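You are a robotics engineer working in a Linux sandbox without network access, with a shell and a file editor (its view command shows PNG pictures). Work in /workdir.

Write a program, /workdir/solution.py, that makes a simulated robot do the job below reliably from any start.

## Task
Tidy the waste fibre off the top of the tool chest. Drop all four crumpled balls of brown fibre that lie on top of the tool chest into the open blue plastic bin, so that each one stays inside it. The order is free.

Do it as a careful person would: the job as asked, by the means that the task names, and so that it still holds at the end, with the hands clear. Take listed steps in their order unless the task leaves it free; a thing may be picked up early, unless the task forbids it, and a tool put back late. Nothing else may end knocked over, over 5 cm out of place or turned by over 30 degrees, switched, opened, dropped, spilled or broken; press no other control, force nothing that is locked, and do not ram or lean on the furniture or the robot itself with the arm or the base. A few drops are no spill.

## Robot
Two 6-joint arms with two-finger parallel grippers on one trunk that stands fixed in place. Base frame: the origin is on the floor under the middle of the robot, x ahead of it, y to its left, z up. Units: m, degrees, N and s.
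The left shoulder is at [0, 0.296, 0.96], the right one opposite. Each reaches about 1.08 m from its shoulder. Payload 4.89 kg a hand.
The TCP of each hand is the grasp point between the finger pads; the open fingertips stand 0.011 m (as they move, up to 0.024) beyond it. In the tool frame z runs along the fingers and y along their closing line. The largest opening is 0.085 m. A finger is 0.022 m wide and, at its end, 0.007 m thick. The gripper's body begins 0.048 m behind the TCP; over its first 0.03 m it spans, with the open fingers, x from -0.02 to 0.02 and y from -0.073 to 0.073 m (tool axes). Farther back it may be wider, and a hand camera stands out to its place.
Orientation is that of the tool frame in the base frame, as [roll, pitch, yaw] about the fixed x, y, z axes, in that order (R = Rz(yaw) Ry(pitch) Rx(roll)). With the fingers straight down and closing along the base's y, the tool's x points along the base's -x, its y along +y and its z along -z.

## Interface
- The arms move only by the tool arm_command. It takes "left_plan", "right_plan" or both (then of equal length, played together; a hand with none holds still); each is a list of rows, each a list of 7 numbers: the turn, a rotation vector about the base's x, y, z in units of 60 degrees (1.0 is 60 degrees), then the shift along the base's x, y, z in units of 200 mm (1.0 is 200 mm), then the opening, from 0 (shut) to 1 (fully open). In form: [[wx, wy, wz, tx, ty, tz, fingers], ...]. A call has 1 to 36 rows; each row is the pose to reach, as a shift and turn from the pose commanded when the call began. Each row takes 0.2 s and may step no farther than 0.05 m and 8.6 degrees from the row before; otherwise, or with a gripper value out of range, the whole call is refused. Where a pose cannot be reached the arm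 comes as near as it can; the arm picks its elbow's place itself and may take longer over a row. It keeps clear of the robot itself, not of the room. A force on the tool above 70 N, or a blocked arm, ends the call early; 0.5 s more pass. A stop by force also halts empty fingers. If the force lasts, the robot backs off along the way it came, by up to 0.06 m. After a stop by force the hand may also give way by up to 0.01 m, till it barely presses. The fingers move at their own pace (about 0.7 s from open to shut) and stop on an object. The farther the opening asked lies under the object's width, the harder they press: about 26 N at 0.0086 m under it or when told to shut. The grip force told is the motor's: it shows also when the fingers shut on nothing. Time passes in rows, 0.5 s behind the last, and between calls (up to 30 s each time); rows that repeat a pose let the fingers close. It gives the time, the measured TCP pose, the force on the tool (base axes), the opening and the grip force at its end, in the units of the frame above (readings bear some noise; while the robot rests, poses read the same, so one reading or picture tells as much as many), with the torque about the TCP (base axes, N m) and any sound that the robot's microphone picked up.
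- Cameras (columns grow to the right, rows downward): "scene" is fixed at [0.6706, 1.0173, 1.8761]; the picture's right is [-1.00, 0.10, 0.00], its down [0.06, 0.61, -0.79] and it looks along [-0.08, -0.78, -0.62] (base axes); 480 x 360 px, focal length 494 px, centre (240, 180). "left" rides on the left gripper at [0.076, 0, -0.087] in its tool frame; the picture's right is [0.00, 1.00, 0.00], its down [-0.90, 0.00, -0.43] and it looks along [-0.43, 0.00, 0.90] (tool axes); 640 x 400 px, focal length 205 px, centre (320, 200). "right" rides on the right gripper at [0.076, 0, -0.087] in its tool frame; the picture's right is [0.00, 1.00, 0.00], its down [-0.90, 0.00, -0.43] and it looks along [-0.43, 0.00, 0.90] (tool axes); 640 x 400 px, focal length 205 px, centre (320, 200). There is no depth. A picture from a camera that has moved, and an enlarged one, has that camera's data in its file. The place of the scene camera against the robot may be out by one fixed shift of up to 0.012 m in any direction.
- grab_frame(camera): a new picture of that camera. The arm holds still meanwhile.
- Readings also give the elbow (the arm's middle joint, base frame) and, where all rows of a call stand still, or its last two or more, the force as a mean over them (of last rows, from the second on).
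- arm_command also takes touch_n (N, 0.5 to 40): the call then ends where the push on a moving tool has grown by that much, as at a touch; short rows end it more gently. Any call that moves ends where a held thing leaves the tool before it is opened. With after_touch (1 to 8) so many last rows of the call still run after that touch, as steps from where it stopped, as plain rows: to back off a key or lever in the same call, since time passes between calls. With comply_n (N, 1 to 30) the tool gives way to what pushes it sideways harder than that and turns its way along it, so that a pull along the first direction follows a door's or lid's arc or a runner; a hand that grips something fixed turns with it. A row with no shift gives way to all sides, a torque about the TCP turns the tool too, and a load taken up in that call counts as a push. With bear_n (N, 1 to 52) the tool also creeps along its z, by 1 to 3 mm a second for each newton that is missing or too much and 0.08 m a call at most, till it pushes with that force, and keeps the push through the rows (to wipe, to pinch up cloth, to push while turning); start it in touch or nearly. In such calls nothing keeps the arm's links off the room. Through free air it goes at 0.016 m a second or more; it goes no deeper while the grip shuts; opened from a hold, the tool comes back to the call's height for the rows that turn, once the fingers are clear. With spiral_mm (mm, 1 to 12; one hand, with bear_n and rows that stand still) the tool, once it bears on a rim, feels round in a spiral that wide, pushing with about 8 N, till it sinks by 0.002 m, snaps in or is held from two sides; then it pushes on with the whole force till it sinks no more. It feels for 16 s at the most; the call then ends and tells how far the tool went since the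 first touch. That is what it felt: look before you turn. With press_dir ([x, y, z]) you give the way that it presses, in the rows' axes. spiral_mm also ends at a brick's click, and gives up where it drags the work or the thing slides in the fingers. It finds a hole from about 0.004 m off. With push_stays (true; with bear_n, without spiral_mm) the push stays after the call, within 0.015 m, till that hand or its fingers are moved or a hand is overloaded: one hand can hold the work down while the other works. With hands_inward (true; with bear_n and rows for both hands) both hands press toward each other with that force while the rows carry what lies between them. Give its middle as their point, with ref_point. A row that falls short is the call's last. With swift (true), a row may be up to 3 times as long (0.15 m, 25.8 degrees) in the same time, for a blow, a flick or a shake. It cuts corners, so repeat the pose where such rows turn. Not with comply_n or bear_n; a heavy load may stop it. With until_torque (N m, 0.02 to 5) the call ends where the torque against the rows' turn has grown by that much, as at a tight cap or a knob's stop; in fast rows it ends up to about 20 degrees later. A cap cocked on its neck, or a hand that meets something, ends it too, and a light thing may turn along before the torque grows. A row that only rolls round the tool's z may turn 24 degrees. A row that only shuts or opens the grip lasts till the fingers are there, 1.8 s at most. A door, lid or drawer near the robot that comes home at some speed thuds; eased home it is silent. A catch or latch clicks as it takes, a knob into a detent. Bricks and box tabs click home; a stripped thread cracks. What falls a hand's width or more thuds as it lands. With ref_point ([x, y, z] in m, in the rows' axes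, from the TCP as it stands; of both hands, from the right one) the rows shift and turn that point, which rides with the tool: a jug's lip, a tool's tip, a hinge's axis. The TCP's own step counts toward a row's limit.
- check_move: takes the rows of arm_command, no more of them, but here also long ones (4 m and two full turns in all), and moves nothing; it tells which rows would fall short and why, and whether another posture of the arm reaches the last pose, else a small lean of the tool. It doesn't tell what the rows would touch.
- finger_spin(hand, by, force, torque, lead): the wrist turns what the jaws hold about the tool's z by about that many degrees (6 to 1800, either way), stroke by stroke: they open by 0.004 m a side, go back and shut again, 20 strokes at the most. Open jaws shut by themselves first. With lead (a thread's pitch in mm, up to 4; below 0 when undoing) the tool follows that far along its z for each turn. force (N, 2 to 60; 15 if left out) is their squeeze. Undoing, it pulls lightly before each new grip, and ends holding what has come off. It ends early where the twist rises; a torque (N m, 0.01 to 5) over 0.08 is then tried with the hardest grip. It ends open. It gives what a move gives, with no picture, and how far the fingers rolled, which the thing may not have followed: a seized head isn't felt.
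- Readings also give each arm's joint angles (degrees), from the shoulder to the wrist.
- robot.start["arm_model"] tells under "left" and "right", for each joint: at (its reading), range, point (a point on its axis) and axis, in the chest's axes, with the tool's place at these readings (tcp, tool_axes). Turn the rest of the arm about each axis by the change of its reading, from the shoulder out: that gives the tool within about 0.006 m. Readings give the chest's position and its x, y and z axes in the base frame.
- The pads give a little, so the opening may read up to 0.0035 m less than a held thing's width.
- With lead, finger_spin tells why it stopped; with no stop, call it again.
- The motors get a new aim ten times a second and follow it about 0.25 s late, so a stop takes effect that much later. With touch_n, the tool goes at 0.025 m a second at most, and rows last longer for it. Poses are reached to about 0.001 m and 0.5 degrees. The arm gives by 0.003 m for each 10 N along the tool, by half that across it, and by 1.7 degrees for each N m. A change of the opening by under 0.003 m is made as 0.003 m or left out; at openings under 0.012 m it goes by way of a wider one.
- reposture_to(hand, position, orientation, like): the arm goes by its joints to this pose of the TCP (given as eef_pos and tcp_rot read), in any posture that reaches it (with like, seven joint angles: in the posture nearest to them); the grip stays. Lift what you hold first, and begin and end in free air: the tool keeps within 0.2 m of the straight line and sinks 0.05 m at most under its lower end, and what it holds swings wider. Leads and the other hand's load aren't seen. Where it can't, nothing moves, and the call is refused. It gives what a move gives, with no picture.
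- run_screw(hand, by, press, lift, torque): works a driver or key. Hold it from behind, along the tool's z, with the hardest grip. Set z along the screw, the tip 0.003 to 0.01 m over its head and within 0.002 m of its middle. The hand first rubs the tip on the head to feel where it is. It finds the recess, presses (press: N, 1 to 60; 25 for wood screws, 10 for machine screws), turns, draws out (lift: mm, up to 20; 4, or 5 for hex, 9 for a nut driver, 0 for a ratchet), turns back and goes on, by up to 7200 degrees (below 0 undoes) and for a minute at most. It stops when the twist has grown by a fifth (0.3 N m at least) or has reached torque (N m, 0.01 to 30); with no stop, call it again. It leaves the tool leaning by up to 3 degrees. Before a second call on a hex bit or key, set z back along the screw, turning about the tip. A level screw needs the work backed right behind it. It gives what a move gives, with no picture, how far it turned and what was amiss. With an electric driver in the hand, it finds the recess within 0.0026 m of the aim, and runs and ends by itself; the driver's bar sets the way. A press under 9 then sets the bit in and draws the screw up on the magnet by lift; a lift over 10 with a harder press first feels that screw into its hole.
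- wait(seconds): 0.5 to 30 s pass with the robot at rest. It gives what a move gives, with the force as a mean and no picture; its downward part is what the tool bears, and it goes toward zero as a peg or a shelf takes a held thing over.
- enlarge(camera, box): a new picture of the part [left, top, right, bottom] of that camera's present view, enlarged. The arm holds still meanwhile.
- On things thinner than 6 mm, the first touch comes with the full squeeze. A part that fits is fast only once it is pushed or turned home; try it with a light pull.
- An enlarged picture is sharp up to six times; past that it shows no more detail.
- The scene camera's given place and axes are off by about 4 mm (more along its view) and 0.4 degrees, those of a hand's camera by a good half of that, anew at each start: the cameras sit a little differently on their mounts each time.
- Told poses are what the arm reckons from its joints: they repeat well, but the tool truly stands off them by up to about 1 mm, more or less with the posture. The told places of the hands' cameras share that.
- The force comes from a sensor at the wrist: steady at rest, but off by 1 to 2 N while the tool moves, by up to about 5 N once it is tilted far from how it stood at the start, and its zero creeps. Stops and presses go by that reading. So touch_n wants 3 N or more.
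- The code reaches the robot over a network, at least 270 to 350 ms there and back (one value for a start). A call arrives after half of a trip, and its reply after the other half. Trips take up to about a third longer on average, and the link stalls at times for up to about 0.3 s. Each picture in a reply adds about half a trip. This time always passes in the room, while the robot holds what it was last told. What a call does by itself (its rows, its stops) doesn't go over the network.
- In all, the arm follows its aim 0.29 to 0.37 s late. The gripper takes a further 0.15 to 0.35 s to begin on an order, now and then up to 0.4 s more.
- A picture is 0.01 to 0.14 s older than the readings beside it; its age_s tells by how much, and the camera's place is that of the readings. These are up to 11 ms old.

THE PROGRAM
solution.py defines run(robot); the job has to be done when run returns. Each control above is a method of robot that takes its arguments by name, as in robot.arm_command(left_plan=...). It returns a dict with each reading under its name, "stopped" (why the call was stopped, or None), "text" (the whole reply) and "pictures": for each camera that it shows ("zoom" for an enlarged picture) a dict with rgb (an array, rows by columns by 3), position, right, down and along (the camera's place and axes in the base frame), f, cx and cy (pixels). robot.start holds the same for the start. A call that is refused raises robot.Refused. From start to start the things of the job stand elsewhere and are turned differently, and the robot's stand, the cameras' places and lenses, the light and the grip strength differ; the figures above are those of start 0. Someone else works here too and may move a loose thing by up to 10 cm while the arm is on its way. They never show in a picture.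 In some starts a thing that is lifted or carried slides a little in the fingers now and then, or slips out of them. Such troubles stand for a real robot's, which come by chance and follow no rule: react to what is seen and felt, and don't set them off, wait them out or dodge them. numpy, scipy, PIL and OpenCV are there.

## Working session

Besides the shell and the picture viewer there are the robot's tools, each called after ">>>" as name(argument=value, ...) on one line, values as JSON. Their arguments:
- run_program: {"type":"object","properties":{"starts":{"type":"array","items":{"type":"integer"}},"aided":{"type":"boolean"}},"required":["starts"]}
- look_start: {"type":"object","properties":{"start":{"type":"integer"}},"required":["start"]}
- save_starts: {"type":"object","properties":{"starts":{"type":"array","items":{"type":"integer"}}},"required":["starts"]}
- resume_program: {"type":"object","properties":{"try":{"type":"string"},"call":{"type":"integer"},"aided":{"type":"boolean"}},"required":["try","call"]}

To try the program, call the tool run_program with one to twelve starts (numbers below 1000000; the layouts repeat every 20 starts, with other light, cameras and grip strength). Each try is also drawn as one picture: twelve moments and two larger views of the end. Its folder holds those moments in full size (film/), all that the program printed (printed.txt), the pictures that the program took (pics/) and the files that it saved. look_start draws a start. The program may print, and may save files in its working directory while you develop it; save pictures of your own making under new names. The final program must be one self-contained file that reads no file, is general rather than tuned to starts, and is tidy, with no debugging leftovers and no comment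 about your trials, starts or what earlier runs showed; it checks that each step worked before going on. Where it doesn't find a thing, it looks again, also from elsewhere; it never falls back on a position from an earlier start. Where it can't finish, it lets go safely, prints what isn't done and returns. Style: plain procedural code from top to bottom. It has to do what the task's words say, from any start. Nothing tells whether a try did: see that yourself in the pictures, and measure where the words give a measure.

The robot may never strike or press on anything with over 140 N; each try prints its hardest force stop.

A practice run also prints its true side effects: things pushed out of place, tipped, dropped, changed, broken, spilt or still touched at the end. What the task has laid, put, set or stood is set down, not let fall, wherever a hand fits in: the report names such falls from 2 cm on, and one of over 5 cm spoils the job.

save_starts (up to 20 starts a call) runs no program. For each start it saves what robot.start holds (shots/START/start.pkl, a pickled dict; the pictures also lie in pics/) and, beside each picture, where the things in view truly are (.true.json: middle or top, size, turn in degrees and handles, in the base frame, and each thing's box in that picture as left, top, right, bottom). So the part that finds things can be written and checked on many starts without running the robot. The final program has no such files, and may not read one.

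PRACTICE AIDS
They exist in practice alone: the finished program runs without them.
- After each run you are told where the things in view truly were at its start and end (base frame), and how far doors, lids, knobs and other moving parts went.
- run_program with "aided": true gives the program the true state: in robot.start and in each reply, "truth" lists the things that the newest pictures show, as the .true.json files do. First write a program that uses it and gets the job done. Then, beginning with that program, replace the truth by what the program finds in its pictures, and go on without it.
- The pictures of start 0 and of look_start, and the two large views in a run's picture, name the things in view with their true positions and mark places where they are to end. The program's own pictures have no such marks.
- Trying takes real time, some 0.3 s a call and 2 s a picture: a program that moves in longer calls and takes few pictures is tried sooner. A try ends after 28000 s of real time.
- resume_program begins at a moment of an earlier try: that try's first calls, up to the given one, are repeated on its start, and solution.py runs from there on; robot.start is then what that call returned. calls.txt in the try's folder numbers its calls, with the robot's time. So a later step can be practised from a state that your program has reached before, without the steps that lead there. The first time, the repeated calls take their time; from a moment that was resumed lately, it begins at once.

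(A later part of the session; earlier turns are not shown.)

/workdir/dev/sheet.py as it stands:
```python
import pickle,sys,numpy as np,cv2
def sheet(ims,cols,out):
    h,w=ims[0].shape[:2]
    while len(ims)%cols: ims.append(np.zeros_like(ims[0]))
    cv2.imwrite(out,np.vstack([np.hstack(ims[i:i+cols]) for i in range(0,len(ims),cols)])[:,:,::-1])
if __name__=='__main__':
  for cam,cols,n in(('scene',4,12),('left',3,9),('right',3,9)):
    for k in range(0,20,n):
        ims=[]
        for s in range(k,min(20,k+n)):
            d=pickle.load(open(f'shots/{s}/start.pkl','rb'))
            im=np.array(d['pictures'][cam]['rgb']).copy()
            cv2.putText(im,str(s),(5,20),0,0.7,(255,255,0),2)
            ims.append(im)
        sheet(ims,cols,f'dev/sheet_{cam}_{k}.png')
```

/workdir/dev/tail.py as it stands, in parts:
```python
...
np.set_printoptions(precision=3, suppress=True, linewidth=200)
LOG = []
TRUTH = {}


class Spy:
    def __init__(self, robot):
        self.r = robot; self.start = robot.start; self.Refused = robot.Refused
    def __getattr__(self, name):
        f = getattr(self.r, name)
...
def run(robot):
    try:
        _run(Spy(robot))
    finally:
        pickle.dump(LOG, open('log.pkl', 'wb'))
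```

>>> run_program(starts=[1,8,11,13,18,19], aided=true)

```text
start 1: the program ran to its end; ended at 334 s after 162 calls; force stops 0; side effects: none; picture: runs/007_start1/film.png
truly, at the start (base frame, m): matted fibre clump middle [0.807, -0.241, 0.987], turned 97.0 degrees; parts bin middle [0.814, 0.006, 1.022], turned -92.0 degrees; matted fibre clump middle [0.873, -0.113, 0.985], turned 0.0 degrees; matted fibre clump middle [0.669, 0.145, 0.982], turned 38.0 degrees; matted fibre clump middle [0.625, 0.252, 0.985], turned 78.0 degrees
truly, at the end (base frame, m): matted fibre clump middle [0.85, 0.041, 0.991], turned -47.0 degrees; parts bin middle [0.814, 0.006, 1.022], turned -92.0 degrees; matted fibre clump middle [0.841, -0.016, 0.989], turned 22.0 degrees; matted fibre clump middle [0.776, 0.052, 0.996], turned 41.0 degrees; matted fibre clump middle [0.804, 0.0, 0.989], turned 2.0 degrees
truly, parts that move: top tool chest drawer slides from 0 (shut) to 375 (open) mm: 0 at the start, 0 to 0 on the way, 0 at the end; second tool chest drawer slides from 0 (shut) to 375 (open) mm: 0 at the start, 0 to 0 on the way, 0 at the end; third tool chest drawer slides from 0 (shut) to 375 (open) mm: 0 at the start, 0 to 0 on the way, 0 at the end; fourth tool chest drawer slides from 0 (shut) to 375 (open) mm: 0 at the start, 0 to 0 on the way, 0 at the end
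5, -0.9, 0.5]  
 look#28 lr bin [  0.816   0.01  269.5  ] err [2. 4.] 1.5 pipe [0.889 0.271] loose [ 0.875 -0.117][ 2 -4]a34 binned [10 -3]a23 [ 8 12]a20 [-3  9]a19 [ 14 -29]a9 0.5s
   cmd t=279.4 r [  0.875  -0.119   0.994  20.536 -12.048  75.041] w=0.0853 F=[0.8, 0.0, 0.6]  
 look#29 r bin [  0.816   0.01  269.5  ] err [2. 4.] 1.5 pipe [ 0.733 -0.13 ] loose [ 0.872 -0.124][ -1 -11]a27 binned [10 -3]a23 [ 8 12]a20 [-3  9]a19 [ 14 -29]a9 0.4s
reach_in -> True 1.0s
   cmd t=282.4 r [  0.875  -0.119   0.995  20.632 -12.073  75.035] w=0.0527 F=[0.9, 0.0, 0.9]  
   cmd t=285.7 r [  0.839  -0.18    1.154  20.536 -12.048  75.041] w=0.0527 F=[2.1, 0.2, 0.4]  
pick -> True 2.0s
plan_release -> [  0.851  -0.016   1.053  12.    -20.785  90.   ] 1.1s
   cmd t=289.9 r [  0.85   -0.016   1.155  12.175 -20.632  90.306] w=0.0527 F=[0.9, -1.1, -0.3]  
 look#30 lrs bin [  0.815   0.007 268.5  ] err [1. 1.] 0.5 pipe [0.889 0.271] loose binned [1 2]a27 [ 0 -1]a24 [-3  1]a27 0.6s
   cmd t=297.6 r [  0.851  -0.016   1.053  11.959 -20.759  89.706] w=0.0527 F=[1.0, -0.4, 0.7]  
 look#31 l bin [  0.817   0.007 269.5  ] err [3. 1.] 1.5 pipe [0.889 0.271] loose binned [1 5]a27 [-3  0]a28 [ 0 -1]a24 0.3s
   cmd t=300.5 r [  0.85   -0.016   1.053  11.959 -20.759  89.706] w=0.0756 F=[0.8, -0.3, 0.8]  
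   cmd t=303.1 r [  0.85   -0.016   1.154  11.959 -20.759  89.706] w=0.0756 F=[1.4, -0.1, -0.2]  
   cmd t=305.2 r [  0.85   -0.016   1.154  11.959 -20.759  89.706] w=0.0853 F=[1.3, -0.3, -0.4]  
drop -> None 2.1s
   cmd t=310.6 r [ 0.561 -0.19   1.401  0.021 -6.     0.2  ] w=0.0853 F=[1.2, 0.0, -0.4]  
   cmd t=313.3 l [ 0.56   0.23   1.4   -0.09  -6.     0.095] w=0.0853 F=[-0.3, 0.0, 0.0]  
find_top -> 0.9610855936458649 0.2s
 look#32 lrs bin [  0.816   0.006 268.   ] err [2. 0.] 0.0 pipe [0.886 0.271] loose binned [-2  3]a24 [3 0]a22 [8 2]a23 [9 2]a21 0.6s
plan_look -> ('left', array([  0.819,   0.067,   1.201,  -8.   , -13.856, 105.   ])) 0.0s
   cmd t=318.2 r [ 0.54  -0.38   1.4    0.121 -5.9    0.205] w=0.0853 F=[-0.4, 0.4, 0.1]  
   cmd t=323.8 l [  0.819   0.066   1.2    -7.972 -13.791 105.021] w=0.0853 F=[-0.4, -0.6, -0.2]  
 look#33 lrs bin [  0.813   0.011 267.   ] err [-1.  5.] -1.0 pipe [0.886 0.277] loose binned [6 7]a26 [5 3]a23 [10  7]a24 [1 5]a24 0.5s
   cmd t=331.2 l [ 0.56   0.23   1.4    0.19  -6.1   -0.089] w=0.0853 F=[-0.1, -0.3, -0.2]  
   cmd t=333.9 r [ 0.56  -0.19   1.4   -0.232 -5.999 -0.31 ] w=0.0853 F=[-0.3, -0.4, -0.1]  
Done: all four balls are in the bin.

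start 8: the program ran to its end; ended at 309 s after 153 calls; force stops 0; side effects: none; picture: runs/007_start8/film.png
truly, at the start (base frame, m): matted fibre clump middle [0.499, -0.123, 0.987], turned -122.0 degrees; parts bin middle [0.738, 0.076, 1.022], turned 92.0 degrees; matted fibre clump middle [0.872, -0.111, 0.985], turned -65.0 degrees; matted fibre clump middle [0.665, 0.321, 0.982], turned 28.0 degrees; matted fibre clump middle [0.505, 0.372, 0.985], turned 2.0 degrees
truly, at the end (base frame, m): matted fibre clump middle [0.7, 0.12, 0.981], turned 119.0 degrees; parts bin middle [0.738, 0.076, 1.022], turned 92.0 degrees; matted fibre clump middle [0.706, 0.059, 0.979], turned -89.0 degrees; matted fibre clump middle [0.754, 0.089, 0.986], turned 87.0 degrees; matted fibre clump middle [0.795, 0.093, 0.989], turned 49.0 degrees
truly, parts that move: top tool chest drawer slides from 0 (shut) to 375 (open) mm: 0 at the start, 0 to 0 on the way, 0 at the end; second tool chest drawer slides from 0 (shut) to 375 (open) mm: 0 at the start, 0 to 0 on the way, 0 at the end; third tool chest drawer slides from 0 (shut) to 375 (open) mm: 0 at the start, 0 to 0 on the way, 0 at the end; fourth tool chest drawer slides from 0 (shut) to 375 (open) mm: 0 at the start, 0 to 0 on the way, 0 at the end
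    0.042] w=0.0851 F=[0.7, 0.1, 0.4]  
 look#26 r bin [ 0.736  0.076 96.   ] err [-2.  0.] 4.0 pipe [0.845 0.365] loose [ 0.864 -0.114][-8 -3]a32 binned [-47  32]a26 [ 9 17]a28 [-1 28]a21 [  7 -19]a20 0.2s
reach_in -> True 0.7s
   cmd t=252.4 r [  0.87   -0.113   0.988   0.304 -15.9     0.042] w=0.0521 F=[0.5, 0.2, 0.3]  
   cmd t=255.8 r [  0.823  -0.114   1.155   0.304 -15.9     0.042] w=0.0521 F=[0.7, 0.1, -0.4]  
pick -> True 1.5s
plan_release -> [ 0.704  0.047  1.067  8.     0.    90.   ] 1.1s
   cmd t=262.2 r [ 0.704  0.047  1.155  8.2    0.086 89.907] w=0.0521 F=[0.4, -0.2, -0.5]  
 look#27 lrs bin [ 0.74  0.08 91.5 ] err [2. 4.] -0.5 pipe [0.846 0.366] loose binned [-7 -1]a29 [3 0]a24 [ 7 -1]a26 0.6s
plan_release -> [ 0.726  0.054  1.036  6.928 -4.    90.   ] 0.8s
   cmd t=266.6 r [ 0.726  0.054  1.154  6.817 -3.962 90.162] w=0.0521 F=[-0.3, -0.2, -1.1]  
 look#28 lrs bin [ 0.739  0.08  92.   ] err [1. 4.] 0.0 pipe [0.844 0.365] loose binned [ 2 -6]a24 [ 0 -9]a25 [-8 -2]a29 0.5s
   cmd t=274.8 r [ 0.727  0.054  1.038  7.024 -4.149 90.243] w=0.0521 F=[0.0, -0.2, 3.2]  
 look#29 l bin [ 0.742  0.071 92.5  ] err [ 4. -5.] 0.5 pipe [0.844 0.365] loose binned [ 2 -6]a24 [  0 -10]a24 [-8 -2]a29 0.3s
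   cmd t=277.6 r [ 0.726  0.054  1.036  6.987 -4.21  89.743] w=0.0745 F=[0.0, 0.0, -0.4]  
   cmd t=280.3 r [ 0.726  0.053  1.155  6.987 -4.21  89.743] w=0.0745 F=[-0.1, -0.1, -0.6]  
   cmd t=282.3 r [ 0.726  0.053  1.155  6.987 -4.21  89.743] w=0.0851 F=[-0.1, 0.0, -0.8]  
drop -> None 3.5s
   cmd t=287.2 r [ 0.561 -0.19   1.4    0.12  -5.8    0.205] w=0.0851 F=[0.7, 0.1, -0.3]  
   cmd t=289.9 l [ 0.56   0.23   1.4    0.301 -6.     0.016] w=0.0848 F=[-0.2, -0.3, 0.0]  
find_top -> 0.9694516513643943 0.2s
 look#30 lrs bin [ 0.742  0.076 92.5  ] err [4. 0.] 0.5 pipe [0.842 0.367] loose binned [  7 -11]a21 [10 -3]a29 [ 0 -5]a29 [-2  7]a27 0.5s
plan_look -> ('left', array([ 0.742,  0.152,  1.213,  0.   ,  0.   , 90.   ])) 0.0s
   cmd t=294.8 r [ 0.54  -0.38   1.401  0.121 -5.9    0.205] w=0.0851 F=[0.2, -0.1, -0.7]  
   cmd t=299.6 l [ 0.742  0.152  1.212  0.201 -0.3   90.099] w=0.0848 F=[0.3, 0.1, 0.5]  
 look#31 lrs bin [ 0.737  0.077 92.   ] err [-1.  1.] 0.0 pipe [0.84  0.373] loose binned [-1  0]a25 [-5  5]a29 [ 1 -2]a27 [ 1 -2]a22 0.6s
   cmd t=306.4 l [ 0.56   0.23   1.401 -0.2   -5.8   -0.01 ] w=0.0848 F=[0.7, -0.2, -0.4]  
   cmd t=309.1 r [ 0.56  -0.19   1.4   -0.131 -5.899 -0.305] w=0.0851 F=[0.2, -0.3, -0.1]  
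Done: all four balls are in the bin.

start 11: the program ran to its end; ended at 292 s after 145 calls; force stops 0; side effects: none; picture: runs/007_start11/film.png
truly, at the start (base frame, m): matted fibre clump middle [0.707, -0.063, 0.987], turned -83.0 degrees; parts bin middle [0.662, 0.07, 1.022], turned 92.0 degrees; matted fibre clump middle [0.917, -0.072, 0.985], turned 146.0 degrees; matted fibre clump middle [0.641, 0.331, 0.982], turned -71.0 degrees; matted fibre clump middle [0.84, 0.229, 0.985], turned -40.0 degrees
truly, at the end (base frame, m): matted fibre clump middle [0.607, 0.067, 0.991], turned -1.0 degrees; parts bin middle [0.662, 0.07, 1.022], turned 92.0 degrees; matted fibre clump middle [0.636, 0.031, 0.994], turned 105.0 degrees; matted fibre clump middle [0.642, 0.107, 0.986], turned -90.0 degrees; matted fibre clump middle [0.682, 0.062, 0.979], turned -33.0 degrees
truly, parts that move: top tool chest drawer slides from 0 (shut) to 375 (open) mm: 0 at the start, 0 to 0 on the way, 0 at the end; second tool chest drawer slides from 0 (shut) to 375 (open) mm: 0 at the start, 0 to 0 on the way, 0 at the end; third tool chest drawer slides from 0 (shut) to 375 (open) mm: 0 at the start, 0 to 0 on the way, 0 at the end; fourth tool chest drawer slides from 0 (shut) to 375 (open) mm: 0 at the start, 0 to 0 on the way, 0 at the end
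=[0.1, -0.7, -0.9]  
   cmd t=236.5 r [  0.895  -0.083   1.05    8.    -13.856  30.   ] w=0.0853 F=[0.5, -0.7, -0.7]  
 look#24 lr bin [ 0.669  0.072 92.5  ] err [7. 2.] 0.5 pipe [0.943 0.296] loose [ 0.909 -0.073][-8 -1]a33 binned [7 4]a24 [ 9 -1]a29 [6 3]a22 0.5s
   cmd t=242.1 r [  0.91   -0.072   0.988   8.    -13.856  30.   ] w=0.0853 F=[0.9, -0.7, -0.5]  
 look#25 r bin [ 0.669  0.072 92.5  ] err [7. 2.] 0.5 pipe [0.943 0.296] loose [ 0.907 -0.074][-10  -2]a33 binned [7 4]a24 [ 9 -1]a29 [6 3]a22 0.1s
reach_in -> True 0.7s
   cmd t=245.0 r [  0.91   -0.072   0.988   8.    -13.856  30.   ] w=0.0265 F=[0.6, -0.7, -0.9]  
   cmd t=248.3 r [  0.868  -0.096   1.155   7.888 -13.459  30.014] w=0.0265 F=[0.3, -0.6, -1.3]  
pick -> True 1.4s
plan_release -> [ 0.656  0.045  1.043  0.     0.    90.   ] 1.0s
   cmd t=253.3 r [ 0.656  0.045  1.155  0.3    0.101 90.1  ] w=0.0265 F=[0.1, 0.5, -0.1]  
 look#26 lrs bin [ 0.667  0.072 92.5  ] err [5. 2.] 0.5 pipe [0.943 0.294] loose binned [ 1 -6]a29 [ 2 -6]a30 [-14  21]a18 0.5s
   cmd t=261.2 r [ 0.656  0.045  1.044 -0.1   -0.    90.1  ] w=0.026 F=[0.0, 0.2, 1.3]  
 look#27 l bin [ 0.673  0.073 92.5  ] err [11.  3.] 0.5 pipe [0.943 0.296] loose binned [ 1 -6]a29 [0 3]a26 [-15  17]a18 0.3s
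   cmd t=263.9 r [ 0.656  0.045  1.042 -0.1   -0.    90.1  ] w=0.0484 F=[-0.3, 0.3, 0.3]  
   cmd t=266.4 r [ 0.656  0.045  1.155 -0.1   -0.    90.1  ] w=0.0484 F=[0.3, 0.5, -0.7]  
   cmd t=268.5 r [ 0.656  0.045  1.155 -0.1   -0.    90.1  ] w=0.0853 F=[0.2, 0.5, -0.8]  
drop -> None 1.8s
   cmd t=273.4 r [ 0.56 -0.19  1.4   0.01 -5.9   0.1 ] w=0.0853 F=[0.1, 0.0, -0.5]  
   cmd t=276.1 l [ 0.559  0.23   1.4    0.111 -6.1    0.105] w=0.0848 F=[0.5, 0.8, 0.3]  
find_top -> 0.9526001454767635 0.2s
 look#28 lrs bin [ 0.666  0.072 92.5  ] err [4. 2.] 0.5 pipe [0.935 0.291] loose binned [2 5]a25 [7 4]a25 [5 2]a23 [11  0]a23 0.5s
plan_look -> ('left', array([ 0.732,  0.11 ,  1.213,  0.   ,  0.   , 30.   ])) 0.0s
   cmd t=281.0 r [ 0.54  -0.38   1.4   -0.132 -5.999 -0.305] w=0.0853 F=[0.0, 0.5, -0.5]  
   cmd t=284.3 l [ 0.732  0.11   1.212  0.273 -0.075 29.7  ] w=0.0848 F=[-0.2, 0.0, 0.4]  
 look#29 lrs bin [ 0.663  0.073 93.   ] err [1. 3.] 1.0 pipe [0.932 0.285] loose binned [2 6]a27 [1 6]a27 [-2  9]a27 [-3  6]a28 0.5s
   cmd t=289.5 l [ 0.559  0.231  1.401 -0.2   -5.9   -0.01 ] w=0.0848 F=[0.1, -0.9, -0.5]  
   cmd t=292.2 r [ 0.56  -0.19   1.401  0.01  -5.8    0.1  ] w=0.0853 F=[0.1, -0.9, -0.4]  
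Done: all four balls are in the bin.

start 13: the program ran to its end; ended at 306 s after 141 calls; force stops 0; side effects: none; picture: runs/007_start13/film.png
truly, at the start (base frame, m): matted fibre clump middle [0.538, -0.269, 0.987], turned -119.0 degrees; parts bin middle [0.705, -0.034, 1.022], turned 109.0 degrees; matted fibre clump middle [0.822, -0.285, 0.985], turned -35.0 degrees; matted fibre clump middle [0.702, 0.199, 0.982], turned 39.0 degrees; matted fibre clump middle [0.881, 0.135, 0.985], turned 32.0 degrees
truly, at the end (base frame, m): matted fibre clump middle [0.671, -0.02, 0.991], turned 164.0 degrees; parts bin middle [0.705, -0.034, 1.022], turned 109.0 degrees; matted fibre clump middle [0.72, 0.007, 0.979], turned 131.0 degrees; matted fibre clump middle [0.751, -0.058, 0.986], turned 85.0 degrees; matted fibre clump middle [0.702, -0.075, 0.989], turned -30.0 degrees
truly, parts that move: top tool chest drawer slides from 0 (shut) to 375 (open) mm: 0 at the start, 0 to 0 on the way, 0 at the end; second tool chest drawer slides from 0 (shut) to 375 (open) mm: 0 at the start, 0 to 0 on the way, 0 at the end; third tool chest drawer slides from 0 (shut) to 375 (open) mm: 0 at the start, 0 to 0 on the way, 0 at the end; fourth tool chest drawer slides from 0 (shut) to 375 (open) mm: 0 at the start, 0 to 0 on the way, 0 at the end

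 look#23 l bin [  0.704  -0.032 111.5  ] err [-1.  2.] 2.5 pipe [0.783 0.188] loose [0.875 0.133][-6 -2]a25 binned [4 8]a24 [-1 -5]a28 [11  5]a24 0.2s
reach_in -> True 0.7s
   cmd t=249.6 l [  0.879   0.134   0.987  -0.147 -16.001   0.172] w=0.0391 F=[1.7, 0.7, 0.2]  
   cmd t=253.1 l [  0.831   0.134   1.154  -0.148 -15.701   0.172] w=0.0391 F=[1.7, 0.8, -0.7]  
pick -> True 1.3s
plan_release -> [  0.701  -0.061   1.035   4.     -6.928 -60.   ] 0.9s
   cmd t=258.1 l [  0.701  -0.061   1.154   3.888  -6.878 -59.793] w=0.0388 F=[1.6, 1.5, 0.4]  
 look#24 lrs bin [  0.706  -0.032 108.   ] err [1. 2.] -1.0 pipe [0.781 0.19 ] loose binned [-8 19]a30 [ 2 -3]a27 [-4  2]a29 0.5s
plan_release -> [  0.701  -0.061   1.036   4.     -6.928 -75.   ] 1.0s
   cmd t=263.0 l [  0.701  -0.061   1.155   3.912  -6.814 -74.933] w=0.0388 F=[1.3, 1.2, 0.0]  
 look#25 lrs bin [  0.707  -0.033 108.5  ] err [2. 1.] -0.5 pipe [0.781 0.19 ] loose binned [-4  2]a28 [-4 17]a31 [ 1 -3]a27 0.5s
   cmd t=271.5 l [  0.701  -0.061   1.036   3.927  -7.028 -75.236] w=0.0388 F=[0.9, 0.8, 0.8]  
 look#26 r bin [  0.707  -0.029 109.   ] err [2. 5.] 0.0 pipe [0.781 0.19 ] loose binned [-5 18]a30 [-4  3]a28 [ 2 -3]a27 0.3s
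   cmd t=274.4 l [  0.701  -0.061   1.036   3.927  -7.028 -75.236] w=0.0605 F=[0.8, 0.8, 0.6]  
   cmd t=277.2 l [  0.7    -0.062   1.154   3.952  -7.125 -75.238] w=0.0605 F=[1.0, 0.8, 0.2]  
   cmd t=279.3 l [  0.701  -0.062   1.153   3.927  -7.028 -75.236] w=0.0853 F=[1.2, 0.6, 0.2]  
drop -> None 3.3s
   cmd t=283.8 l [ 0.56   0.231  1.401 -0.09  -5.8    0.095] w=0.0853 F=[0.7, 1.2, 0.0]  
   cmd t=286.6 r [ 0.56  -0.19   1.4    0.059 -5.901 -0.395] w=0.0853 F=[-0.2, 0.3, -0.6]  
find_top -> 0.9622093175951445 0.2s
 look#27 lrs bin [  0.706  -0.032 107.5  ] err [1. 2.] -1.5 pipe [0.782 0.191] loose binned [6 3]a25 [-1  7]a23 [7 0]a25 [1 7]a29 0.6s
plan_look -> ('right', array([  0.726,  -0.106,   1.212,   0.   ,   0.   , -75.   ])) 0.0s
   cmd t=291.9 l [ 0.54   0.42   1.4    0.2   -6.3    0.011] w=0.0853 F=[0.9, 0.7, 0.3]  
   cmd t=296.4 r [  0.726  -0.106   1.212  -0.264  -0.174 -75.   ] w=0.0853 F=[0.2, 0.2, -0.8]  
 look#28 lrs bin [  0.703  -0.033 108.5  ] err [-2.  1.] -0.5 pipe [0.779 0.189] loose binned [-1  3]a32 [ 1 -1]a29 [ 1 -2]a28 [-3  2]a28 0.5s
   cmd t=303.0 r [ 0.56  -0.19   1.401  0.23  -5.699  0.31 ] w=0.0853 F=[0.1, 0.6, -1.1]  
   cmd t=305.8 l [ 0.56   0.23   1.4    0.11  -5.8    0.105] w=0.0853 F=[0.7, 1.2, 0.0]  
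Done: all four balls are in the bin.

start 18: the program ran to its end; ended at 336 s after 168 calls; force stops 0; side effects: none; picture: runs/007_start18/film.png
truly, at the start (base frame, m): matted fibre clump middle [0.53, -0.212, 0.987], turned -118.0 degrees; parts bin middle [0.589, -0.088, 1.022], turned -92.0 degrees; matted fibre clump middle [0.789, -0.218, 0.985], turned -128.0 degrees; matted fibre clump middle [0.636, 0.108, 0.982], turned -41.0 degrees; matted fibre clump middle [0.53, 0.043, 0.985], turned 7.0 degrees
truly, at the end (base frame, m): matted fibre clump middle [0.612, -0.114, 0.991], turned -114.0 degrees; parts bin middle [0.589, -0.088, 1.022], turned -92.0 degrees; matted fibre clump middle [0.565, -0.06, 0.979], turned -125.0 degrees; matted fibre clump middle [0.614, -0.053, 0.986], turned -107.0 degrees; matted fibre clump middle [0.533, -0.109, 0.978], turned 153.0 degrees
truly, parts that move: top tool chest drawer slides from 0 (shut) to 375 (open) mm: 0 at the start, 0 to 0 on the way, 0 at the end; second tool chest drawer slides from 0 (shut) to 375 (open) mm: 0 at the start, 0 to 0 on the way, 0 at the end; third tool chest drawer slides from 0 (shut) to 375 (open) mm: 0 at the start, 0 to 0 on the way, 0 at the end; fourth tool chest drawer slides from 0 (shut) to 375 (open) mm: 0 at the start, 0 to 0 on the way, 0 at the end
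84 268.5  ] err [-1.  4.] 0.5 pipe [0.834 0.161] loose [ 0.768 -0.18 ][-3  0]a33 binned [-6 -1]a30 [-8 54]a30 [16 -6]a22 0.4s
reach_in -> True 0.9s
   cmd t=285.9 r [  0.769  -0.184   0.988  -0.123   0.07  -74.9  ] w=0.042 F=[0.1, 0.5, 0.1]  
   cmd t=289.2 r [  0.769  -0.184   1.154  -0.123   0.07  -74.9  ] w=0.0415 F=[0.0, 0.2, -0.4]  
pick -> True 1.6s
plan_release -> [  0.543  -0.057   1.05    0.     16.    -90.   ] 0.9s
   cmd t=293.9 r [  0.543  -0.057   1.155   0.139  16.001 -89.772] w=0.0415 F=[1.0, -0.1, -0.4]  
 look#30 lrs bin [  0.586  -0.089 267.5  ] err [-3. -1.] -0.5 pipe [0.834 0.16 ] loose binned [ -1 -14]a31 [20 -9]a18 [-1 -1]a34 0.6s
plan_release -> [  0.541  -0.061   1.05    0.     16.    -90.   ] 0.8s
   cmd t=297.8 r [  0.541  -0.061   1.154   0.279  15.999 -90.272] w=0.0415 F=[0.9, 0.2, -0.2]  
 look#31 lrs bin [  0.586  -0.089 267.5  ] err [-3. -1.] -0.5 pipe [0.834 0.161] loose binned [ 0 -9]a28 [11 -9]a15 [-18   7]a20 [15 -9]a20 0.6s
   cmd t=305.4 r [  0.541  -0.06    1.05   -0.348  15.799 -89.842] w=0.0415 F=[0.4, 0.0, 0.4]  
 look#32 l bin [  0.587  -0.084 267.5  ] err [-2.  4.] -0.5 pipe [0.834 0.16 ] loose binned [ 0 -9]a28 [15 -8]a20 [ 11 -10]a15 [-19   8]a20 0.3s
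   cmd t=308.2 r [  0.541  -0.06    1.05   -0.348  15.799 -89.842] w=0.064 F=[0.3, 0.5, 0.5]  
   cmd t=310.8 r [  0.541  -0.061   1.155  -0.348  15.799 -89.842] w=0.064 F=[0.3, 0.3, -0.4]  
   cmd t=312.9 r [  0.541  -0.061   1.155  -0.348  15.799 -89.842] w=0.0848 F=[0.1, 0.0, -0.6]  
drop -> None 3.3s
   cmd t=318.2 r [ 0.56  -0.19   1.4   -0.11  -5.9   -0.105] w=0.0848 F=[0.0, 0.5, -0.5]  
   cmd t=320.9 l [ 0.561  0.23   1.4   -0.1   -6.1   -0.005] w=0.0848 F=[0.1, -0.6, -0.4]  
find_top -> 0.9525103037940961 0.2s
 look#33 lrs bin [  0.587  -0.087 267.5  ] err [-2.  1.] -0.5 pipe [0.838 0.157] loose binned [ 1 -5]a25 [3 3]a24 [2 1]a21 [5 7]a26 0.6s
plan_look -> ('right', array([ 0.663, -0.087,  1.213,  0.   ,  0.   ,  0.   ])) 0.0s
   cmd t=325.7 l [ 0.54   0.42   1.4   -0.111 -6.    -0.105] w=0.0848 F=[1.0, -0.7, 0.1]  
   cmd t=328.6 r [ 0.663 -0.087  1.212 -0.2   -0.1   -0.1  ] w=0.0848 F=[0.4, 0.9, 0.6]  
 look#34 lrs bin [  0.587  -0.087 267.   ] err [-2.  1.] -1.0 pipe [0.836 0.157] loose binned [2 1]a28 [-1 -4]a26 [2 0]a22 [4 2]a30 0.6s
   cmd t=333.5 r [ 0.559 -0.19   1.401  0.2   -5.8    0.01 ] w=0.0848 F=[-0.4, 0.4, -0.4]  
   cmd t=336.3 l [ 0.56   0.23   1.4    0.09  -6.    -0.095] w=0.0848 F=[0.4, 0.0, -0.4]  
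Done: all four balls are in the bin.

start 19: the program ran to its end; ended at 303 s after 137 calls; force stops 0; side effects: none; picture: runs/007_start19/film.png
truly, at the start (base frame, m): matted fibre clump middle [0.562, -0.164, 0.987], turned 28.0 degrees; parts bin middle [0.765, 0.053, 1.022], turned -179.0 degrees; matted fibre clump middle [0.699, -0.259, 0.985], turned -121.0 degrees; matted fibre clump middle [0.596, 0.207, 0.982], turned -70.0 degrees; matted fibre clump middle [0.615, 0.292, 0.985], turned -29.0 degrees
truly, at the end (base frame, m): matted fibre clump middle [0.802, 0.107, 0.991], turned 5.0 degrees; parts bin middle [0.765, 0.053, 1.022], turned -179.0 degrees; matted fibre clump middle [0.755, 0.08, 0.989], turned -27.0 degrees; matted fibre clump middle [0.725, 0.133, 0.986], turned -31.0 degrees; matted fibre clump middle [0.758, 0.034, 0.989], turned -94.0 degrees
truly, parts that move: top tool chest drawer slides from 0 (shut) to 375 (open) mm: 0 at the start, 0 to 0 on the way, 0 at the end; second tool chest drawer slides from 0 (shut) to 375 (open) mm: 0 at the start, 0 to 0 on the way, 0 at the end; third tool chest drawer slides from 0 (shut) to 375 (open) mm: 0 at the start, 0 to 0 on the way, 0 at the end; fourth tool chest drawer slides from 0 (shut) to 375 (open) mm: 0 at the start, 0 to 0 on the way, 0 at the end
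6  -0.038 -60.4  ] w=0.0851 F=[-0.3, 0.5, 0.0]  
 look#22 lr bin [  0.768   0.054 180.   ] err [3. 1.] -1.0 pipe [0.925 0.235] loose [ 0.7   -0.263][ 1 -4]a36 binned [34 -4]a18 [ 6 -7]a21 [ 10 -13]a12 0.4s
   cmd t=246.6 r [  0.701  -0.264   0.988   0.087   0.05  -59.9  ] w=0.0851 F=[-0.3, 0.1, -0.4]  
 look#23 r bin [  0.768   0.054 180.   ] err [3. 1.] -1.0 pipe [0.925 0.235] loose [ 0.699 -0.261][ 0 -2]a36 binned [34 -4]a18 [ 6 -7]a21 [ 10 -13]a12 0.1s
reach_in -> True 0.6s
   cmd t=249.7 r [  0.701  -0.264   0.988   0.087   0.05  -59.9  ] w=0.0412 F=[-0.5, 0.0, 2.1]  
   cmd t=253.0 r [  0.7    -0.265   1.154   0.087   0.05  -59.9  ] w=0.0412 F=[0.1, 0.3, -1.0]  
pick -> True 1.3s
plan_release -> [ 0.742  0.059  1.048 13.856 -8.     0.   ] 1.0s
   cmd t=258.7 r [ 0.742  0.06   1.154 13.618 -8.258  0.087] w=0.0412 F=[0.0, -0.4, -0.9]  
 look#24 lrs bin [  0.769   0.054 180.5  ] err [4. 1.] -0.5 pipe [0.927 0.235] loose binned [23  2]a21 [-13   1]a21 [4 1]a23 [-1 39]a8 0.5s
   cmd t=266.5 r [ 0.742  0.058  1.048 14.106 -8.18   0.011] w=0.0412 F=[-0.4, 0.1, -0.4]  
 look#25 l bin [  0.769   0.054 180.5  ] err [4. 1.] -0.5 pipe [0.925 0.234] loose binned [17  4]a19 [ 5 -6]a20 [4 1]a23 [-1 39]a8 0.3s
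   cmd t=269.4 r [ 0.743  0.058  1.048 14.009 -7.691 -0.059] w=0.0637 F=[-0.2, 0.0, -1.2]  
   cmd t=272.1 r [ 0.742  0.058  1.154 14.009 -7.593 -0.071] w=0.0637 F=[-0.6, 0.0, -1.4]  
   cmd t=274.2 r [ 0.742  0.058  1.154 14.009 -7.593 -0.071] w=0.0851 F=[-0.5, -0.1, -1.7]  
drop -> None 1.8s
   cmd t=278.4 r [ 0.56  -0.19   1.4    0.133 -6.299  0.306] w=0.0851 F=[0.0, 0.7, -0.8]  
   cmd t=281.3 l [ 0.56   0.23   1.4   -0.011 -6.1   -0.1  ] w=0.0851 F=[0.1, 0.1, 0.1]  
find_top -> 0.9625054594376712 0.2s
 look#26 lrs bin [  0.767   0.056 179.5  ] err [2. 3.] -1.5 pipe [0.922 0.235] loose binned [-3 -4]a27 [33 -9]a19 [10 22]a19 0.5s
plan_look -> ('left', array([  0.748,   0.13 ,   1.212,   0.   ,   0.   , 105.   ])) 0.0s
   cmd t=286.5 r [ 0.54  -0.38   1.399 -0.011 -6.3   -0.1  ] w=0.0851 F=[-0.2, 0.9, -0.2]  
   cmd t=292.0 l [  0.748   0.13    1.212  -0.167  -0.149 105.2  ] w=0.0851 F=[-0.6, 0.5, 0.6]  
 look#27 lrs bin [  0.766   0.052 182.   ] err [ 1. -1.] 1.0 pipe [0.925 0.237] loose binned [6 7]a26 [3 2]a30 [-3  4]a26 [-1  4]a22 0.5s
   cmd t=299.8 l [ 0.56   0.23   1.399  0.19  -5.9   -0.09 ] w=0.0851 F=[0.9, -0.9, -0.6]  
   cmd t=302.7 r [ 0.56  -0.19   1.4   -0.12  -5.7   -0.205] w=0.0851 F=[-0.1, -0.4, -0.4]  
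Done: all four balls are in the bin.
```

```bash
cd /workdir && cat > dev/ev.py <<'EOF'
# the notable events of runs
import sys,re,glob,os,numpy as np
for d in sorted(glob.glob(sys.argv[1]+'*'),key=lambda f:int(re.findall(r'start(\d+)',f)[0])):
    f=d+'/trace.txt' if os.path.exists(d+'/trace.txt') else d+'/printed.txt'
    L=open(f).read().split('\n'); print('==',d,L[-2][:80])
    pipe=None; widths=[]; last=''; binerr=[]
    for i,l in enumerate(L):
        if l.startswith(' look#'):
            last=l.split()[0]
            m=re.search(r'pipe \[(.*?)\]',l)
            if m:
                p=np.array(m[1].split(),float)
                if pipe is not None and np.linalg.norm(p-pipe)>0.02: print('   pipe',last,l.split()[1],pipe,'->',p)
                pipe=p
            m=re.search(r'err \[(.*?)\] (\S+)',l)
            if m:
                e=np.array(m[1].split(),float)
                if np.linalg.norm(e)>9 or abs(float(m[2]))>3.5: binerr.append(f"{last}{l.split()[1]}{e.astype(int).tolist()}{m[2]}")
        if re.search(r'-> (False|None)',l) and not l.startswith('drop'): print('  ',last,l[:120])
        if l.startswith('   cmd') and ('stop' in l or "['" in l or '["' in l) and not (last=='look#1' and 'as was asked' in l): print('  ',last,l[3:330])
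        if l.startswith('reach_in -> True'): widths.append(re.search(r'w=(\S+) F=(\[.*?\])',L[i+1]).groups())
        if l.startswith('set_down'): print('  ',last,l)
    print('   grips',*[f"{w}/{eval(F)[2]}N" for w,F in widths]); 
    if binerr: print('   bin',*binerr)
EOF
python dev/ev.py runs/007_
python - <<'EOF'
t=open('/workdir/dev/tail.py').read()
t=t.replace("LOG = []\n","LOG = []\nimport builtins, os\nTRACE = []\ndef print(*a):\n    TRACE.append(' '.join(map(str, a)))\n    if 'one:' in TRACE[-1]:\n        builtins.print(*a)\n")
t=t.replace("        pickle.dump(LOG","        open('trace.txt', 'w').write('\\n'.join(TRACE) + '\\n')\n        pickle.dump(LOG")
open('/workdir/dev/tail.py','w').write(t)
EOF
du -sh runs; df -h /workdir | tail -1
```

```text
== runs/007_start1 Done: all four balls are in the bin.
   pipe look#15 r [0.889 0.271] -> [ 0.678 -0.143]
   pipe look#16 lrs [ 0.678 -0.143] -> [0.889 0.272]
   pipe look#27 lrs [0.886 0.272] -> [0.594 0.194]
   pipe look#28 lr [0.594 0.194] -> [0.889 0.271]
   pipe look#29 r [0.889 0.271] -> [ 0.733 -0.13 ]
   pipe look#30 lrs [ 0.733 -0.13 ] -> [0.889 0.271]
   grips 0.0384/1.0N 0.0464/2.8N 0.0428/0.4N 0.0527/0.9N
   bin look#3lrs[26, -2]-2.0 look#7lrs[29, -2]179.5 look#9lrs[-9, -3]1.0 look#10lrs[-10, -3]1.0 look#11r[-10, -3]1.0 look#19lrs[20, 0]-1.0 look#20lr[24, 0]-1.0 look#21l[24, 0]-1.0 look#22lrs[10, 6]1.5
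== runs/007_start8 Done: all four balls are in the bin.
   grips 0.0372/3.3N 0.0403/0.9N 0.0456/-0.1N 0.0521/0.3N
   bin look#8r[3, 9]0.5 look#25lr[-2, 0]4.0 look#26r[-2, 0]4.0
== runs/007_start11 Done: all four balls are in the bin.
   grips 0.0407/0.7N 0.0452/0.6N 0.0392/-0.3N 0.0265/-0.9N
   bin look#21l[9, 3]0.5 look#27l[11, 3]0.5
== runs/007_start13 Done: all four balls are in the bin.
   grips 0.0456/0.1N 0.0428/0.7N 0.0415/-0.3N 0.0391/0.2N
== runs/007_start18 Done: all four balls are in the bin.
   look#25 pick -> False 1.3s
   grips 0.0413/-0.1N 0.0395/0.6N 0.0473/-0.6N 0.0/-0.4N 0.042/0.1N
== runs/007_start19 Done: all four balls are in the bin.
   grips 0.0384/2.7N 0.0432/0.8N 0.0391/0.2N 0.0412/2.1N
   bin look#13r[5, 8]179.0
810M	runs
/dev/vda        252G  2.3G   79G   3% /
```

```bash
cd /workdir && grep -n -B9 -A8 "pick -> False" runs/007_start18/printed.txt | cut -c1-250; python dev/t7.py runs/007_start1 3 7 19 27; cp dev/t7.png dev/t7a.png
```

```text
118-   cmd t=232.8 r [  0.787  -0.223   1.155  -0.037  -0.136 -60.2  ] w=0.0853 F=[0.1, 0.2, -0.2]  
119-   cmd t=237.9 r [  0.787  -0.223   1.053  -0.087  -0.05  -60.2  ] w=0.0853 F=[0.3, 0.2, 0.1]  
120- look#24 lr bin [  0.587  -0.085 267.   ] err [-2.  3.] -1.0 pipe [0.833 0.161] loose [ 0.787 -0.221][-2 -3]a34 binned [6 0]a31 [-9 63]a30 [ 0 -1]a16 0.4s
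121-   cmd t=243.4 r [  0.788  -0.223   0.987   0.396   0.115 -59.7  ] w=0.0853 F=[0.7, 0.6, -0.3]  
122- look#25 r bin [  0.587  -0.085 267.   ] err [-2.  3.] -1.0 pipe [0.833 0.161] loose [ 0.786 -0.218][-3  0]a34 binned [6 0]a31 [-9 63]a30 [ 0 -1]a16 0.2s
123-reach_in -> True 0.6s
124-   cmd t=246.7 r [  0.788  -0.223   0.988   0.396   0.115 -59.7  ] w=0.0 F=[0.6, 0.7, -0.4]  
125-   cmd t=249.2 r [  0.788  -0.223   0.988   0.396   0.115 -59.7  ] w=0.0853 F=[0.6, 0.5, -0.3]  
126-   cmd t=252.5 r [  0.788  -0.223   1.155   0.158   0.324 -59.699] w=0.0853 F=[0.6, -0.1, -0.7]  
127:pick -> False 1.3s
128-   cmd t=256.2 r [ 0.56 -0.19  1.4   0.2  -6.    0.01] w=0.0853 F=[0.7, 0.5, -1.2]  
129-   cmd t=259.0 l [ 0.56   0.23   1.4    0.2   -6.1    0.011] w=0.0848 F=[1.0, 0.2, -0.7]  
130-find_top -> 0.9518905702068259 0.2s
131- look#26 lrs bin [  0.588  -0.087 267.5  ] err [-1.  1.] -0.5 pipe [0.839 0.155] loose [ 0.768 -0.19 ][ -3 -10]a39 binned [ 0 -4]a29 [4 5]a25 [ 0 -4]a17 0.5s
132-plan_grasp -> hand=right pose=[  0.768  -0.19    0.988   0.      0.    -75.   ] opening=0.085 cost=38.92 room=0.02 0.3s
133-   cmd t=264.0 l [ 0.54   0.42   1.4   -0.1   -6.1   -0.005] w=0.0848 F=[0.1, -0.6, -0.2]  
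134-   cmd t=268.3 r [  0.768  -0.191   1.154  -0.219   0.044 -74.9  ] w=0.0853 F=[0.3, 0.5, -0.8]  
135- look#27 lrs bin [  0.587  -0.084 267.   ] err [-2.  4.] -1.0 pipe [0.834 0.16 ] loose [ 0.769 -0.184][-2 -4]a34 binned [-3  4]a28 [  2 -12]a28 [ 5 -2]a18 0.5s
```

View /workdir/dev/t7a.png

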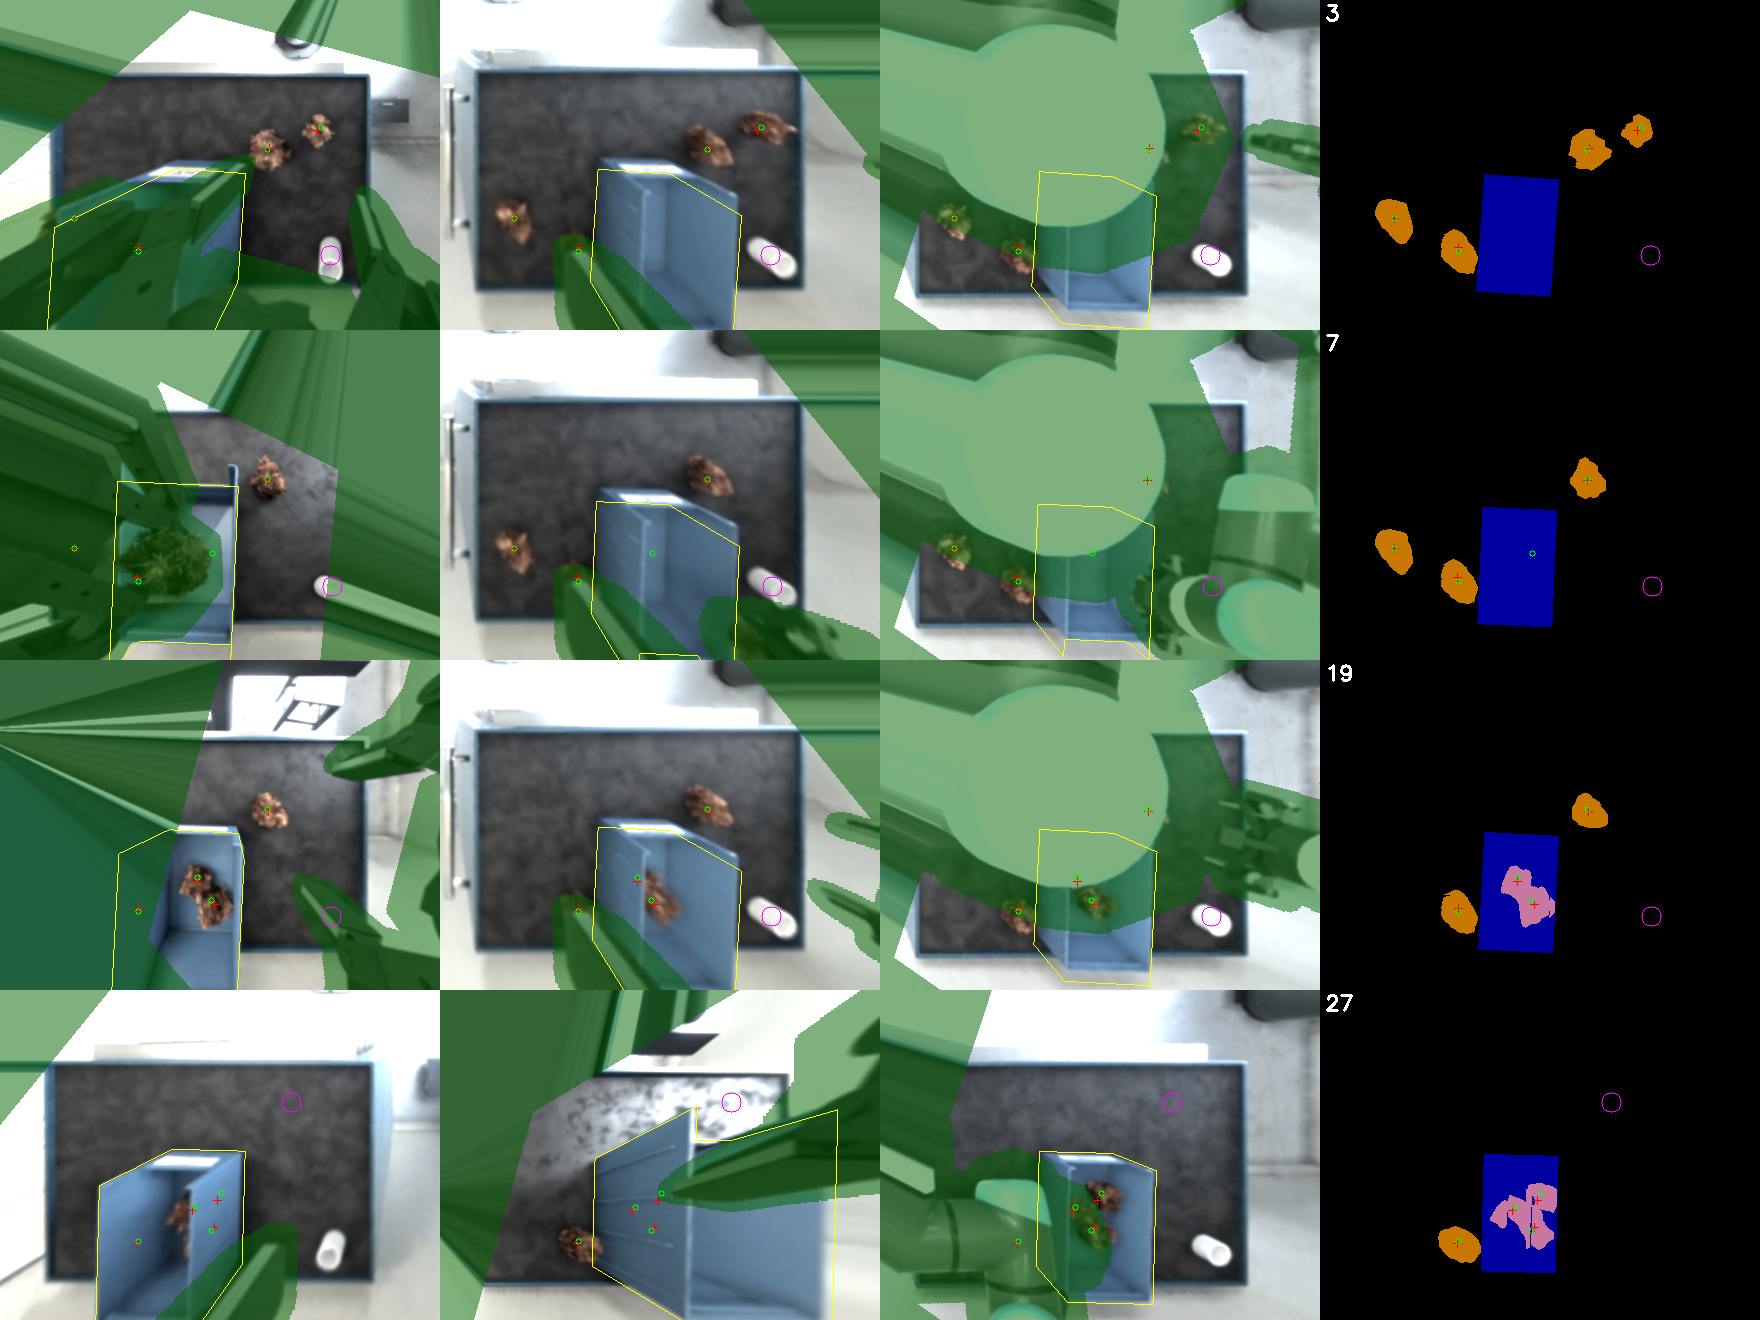

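```bash
cd /workdir && python - <<'EOF'
import pickle,sys,numpy as np,cv2
sys.path.insert(0,'dev')
from sheet import sheet
ims=[]
for run,idx in (('007_start18',(24,25,29)),('007_start11',(24,25)),('007_start8',(26,))):
    L=pickle.load(open(f'runs/{run}/log.pkl','rb'))
    for i in idx:
        im=cv2.resize(L[i]['pics']['right']['rgb'][60:330,170:470],None,fx=2,fy=2,interpolation=cv2.INTER_CUBIC)
        cv2.putText(im,f'{run} {i}',(5,20),0,0.7,(255,255,0),2); ims.append(im)
sheet(ims,3,'dev/t8.png')
EOF
grep -n "thud\|sound" runs/007_start18/calls.txt | head; sed -n 112,120p runs/007_start18/calls.txt | cut -c1-250
```

```text
112 225.8 s arm_command
113 229.6 s arm_command
114 229.9 s grab_frame
115 230.3 s grab_frame
116 230.7 s grab_frame
117 232.8 s arm_command
118 237.9 s arm_command
119 238.2 s grab_frame
120 238.7 s grab_frame
```

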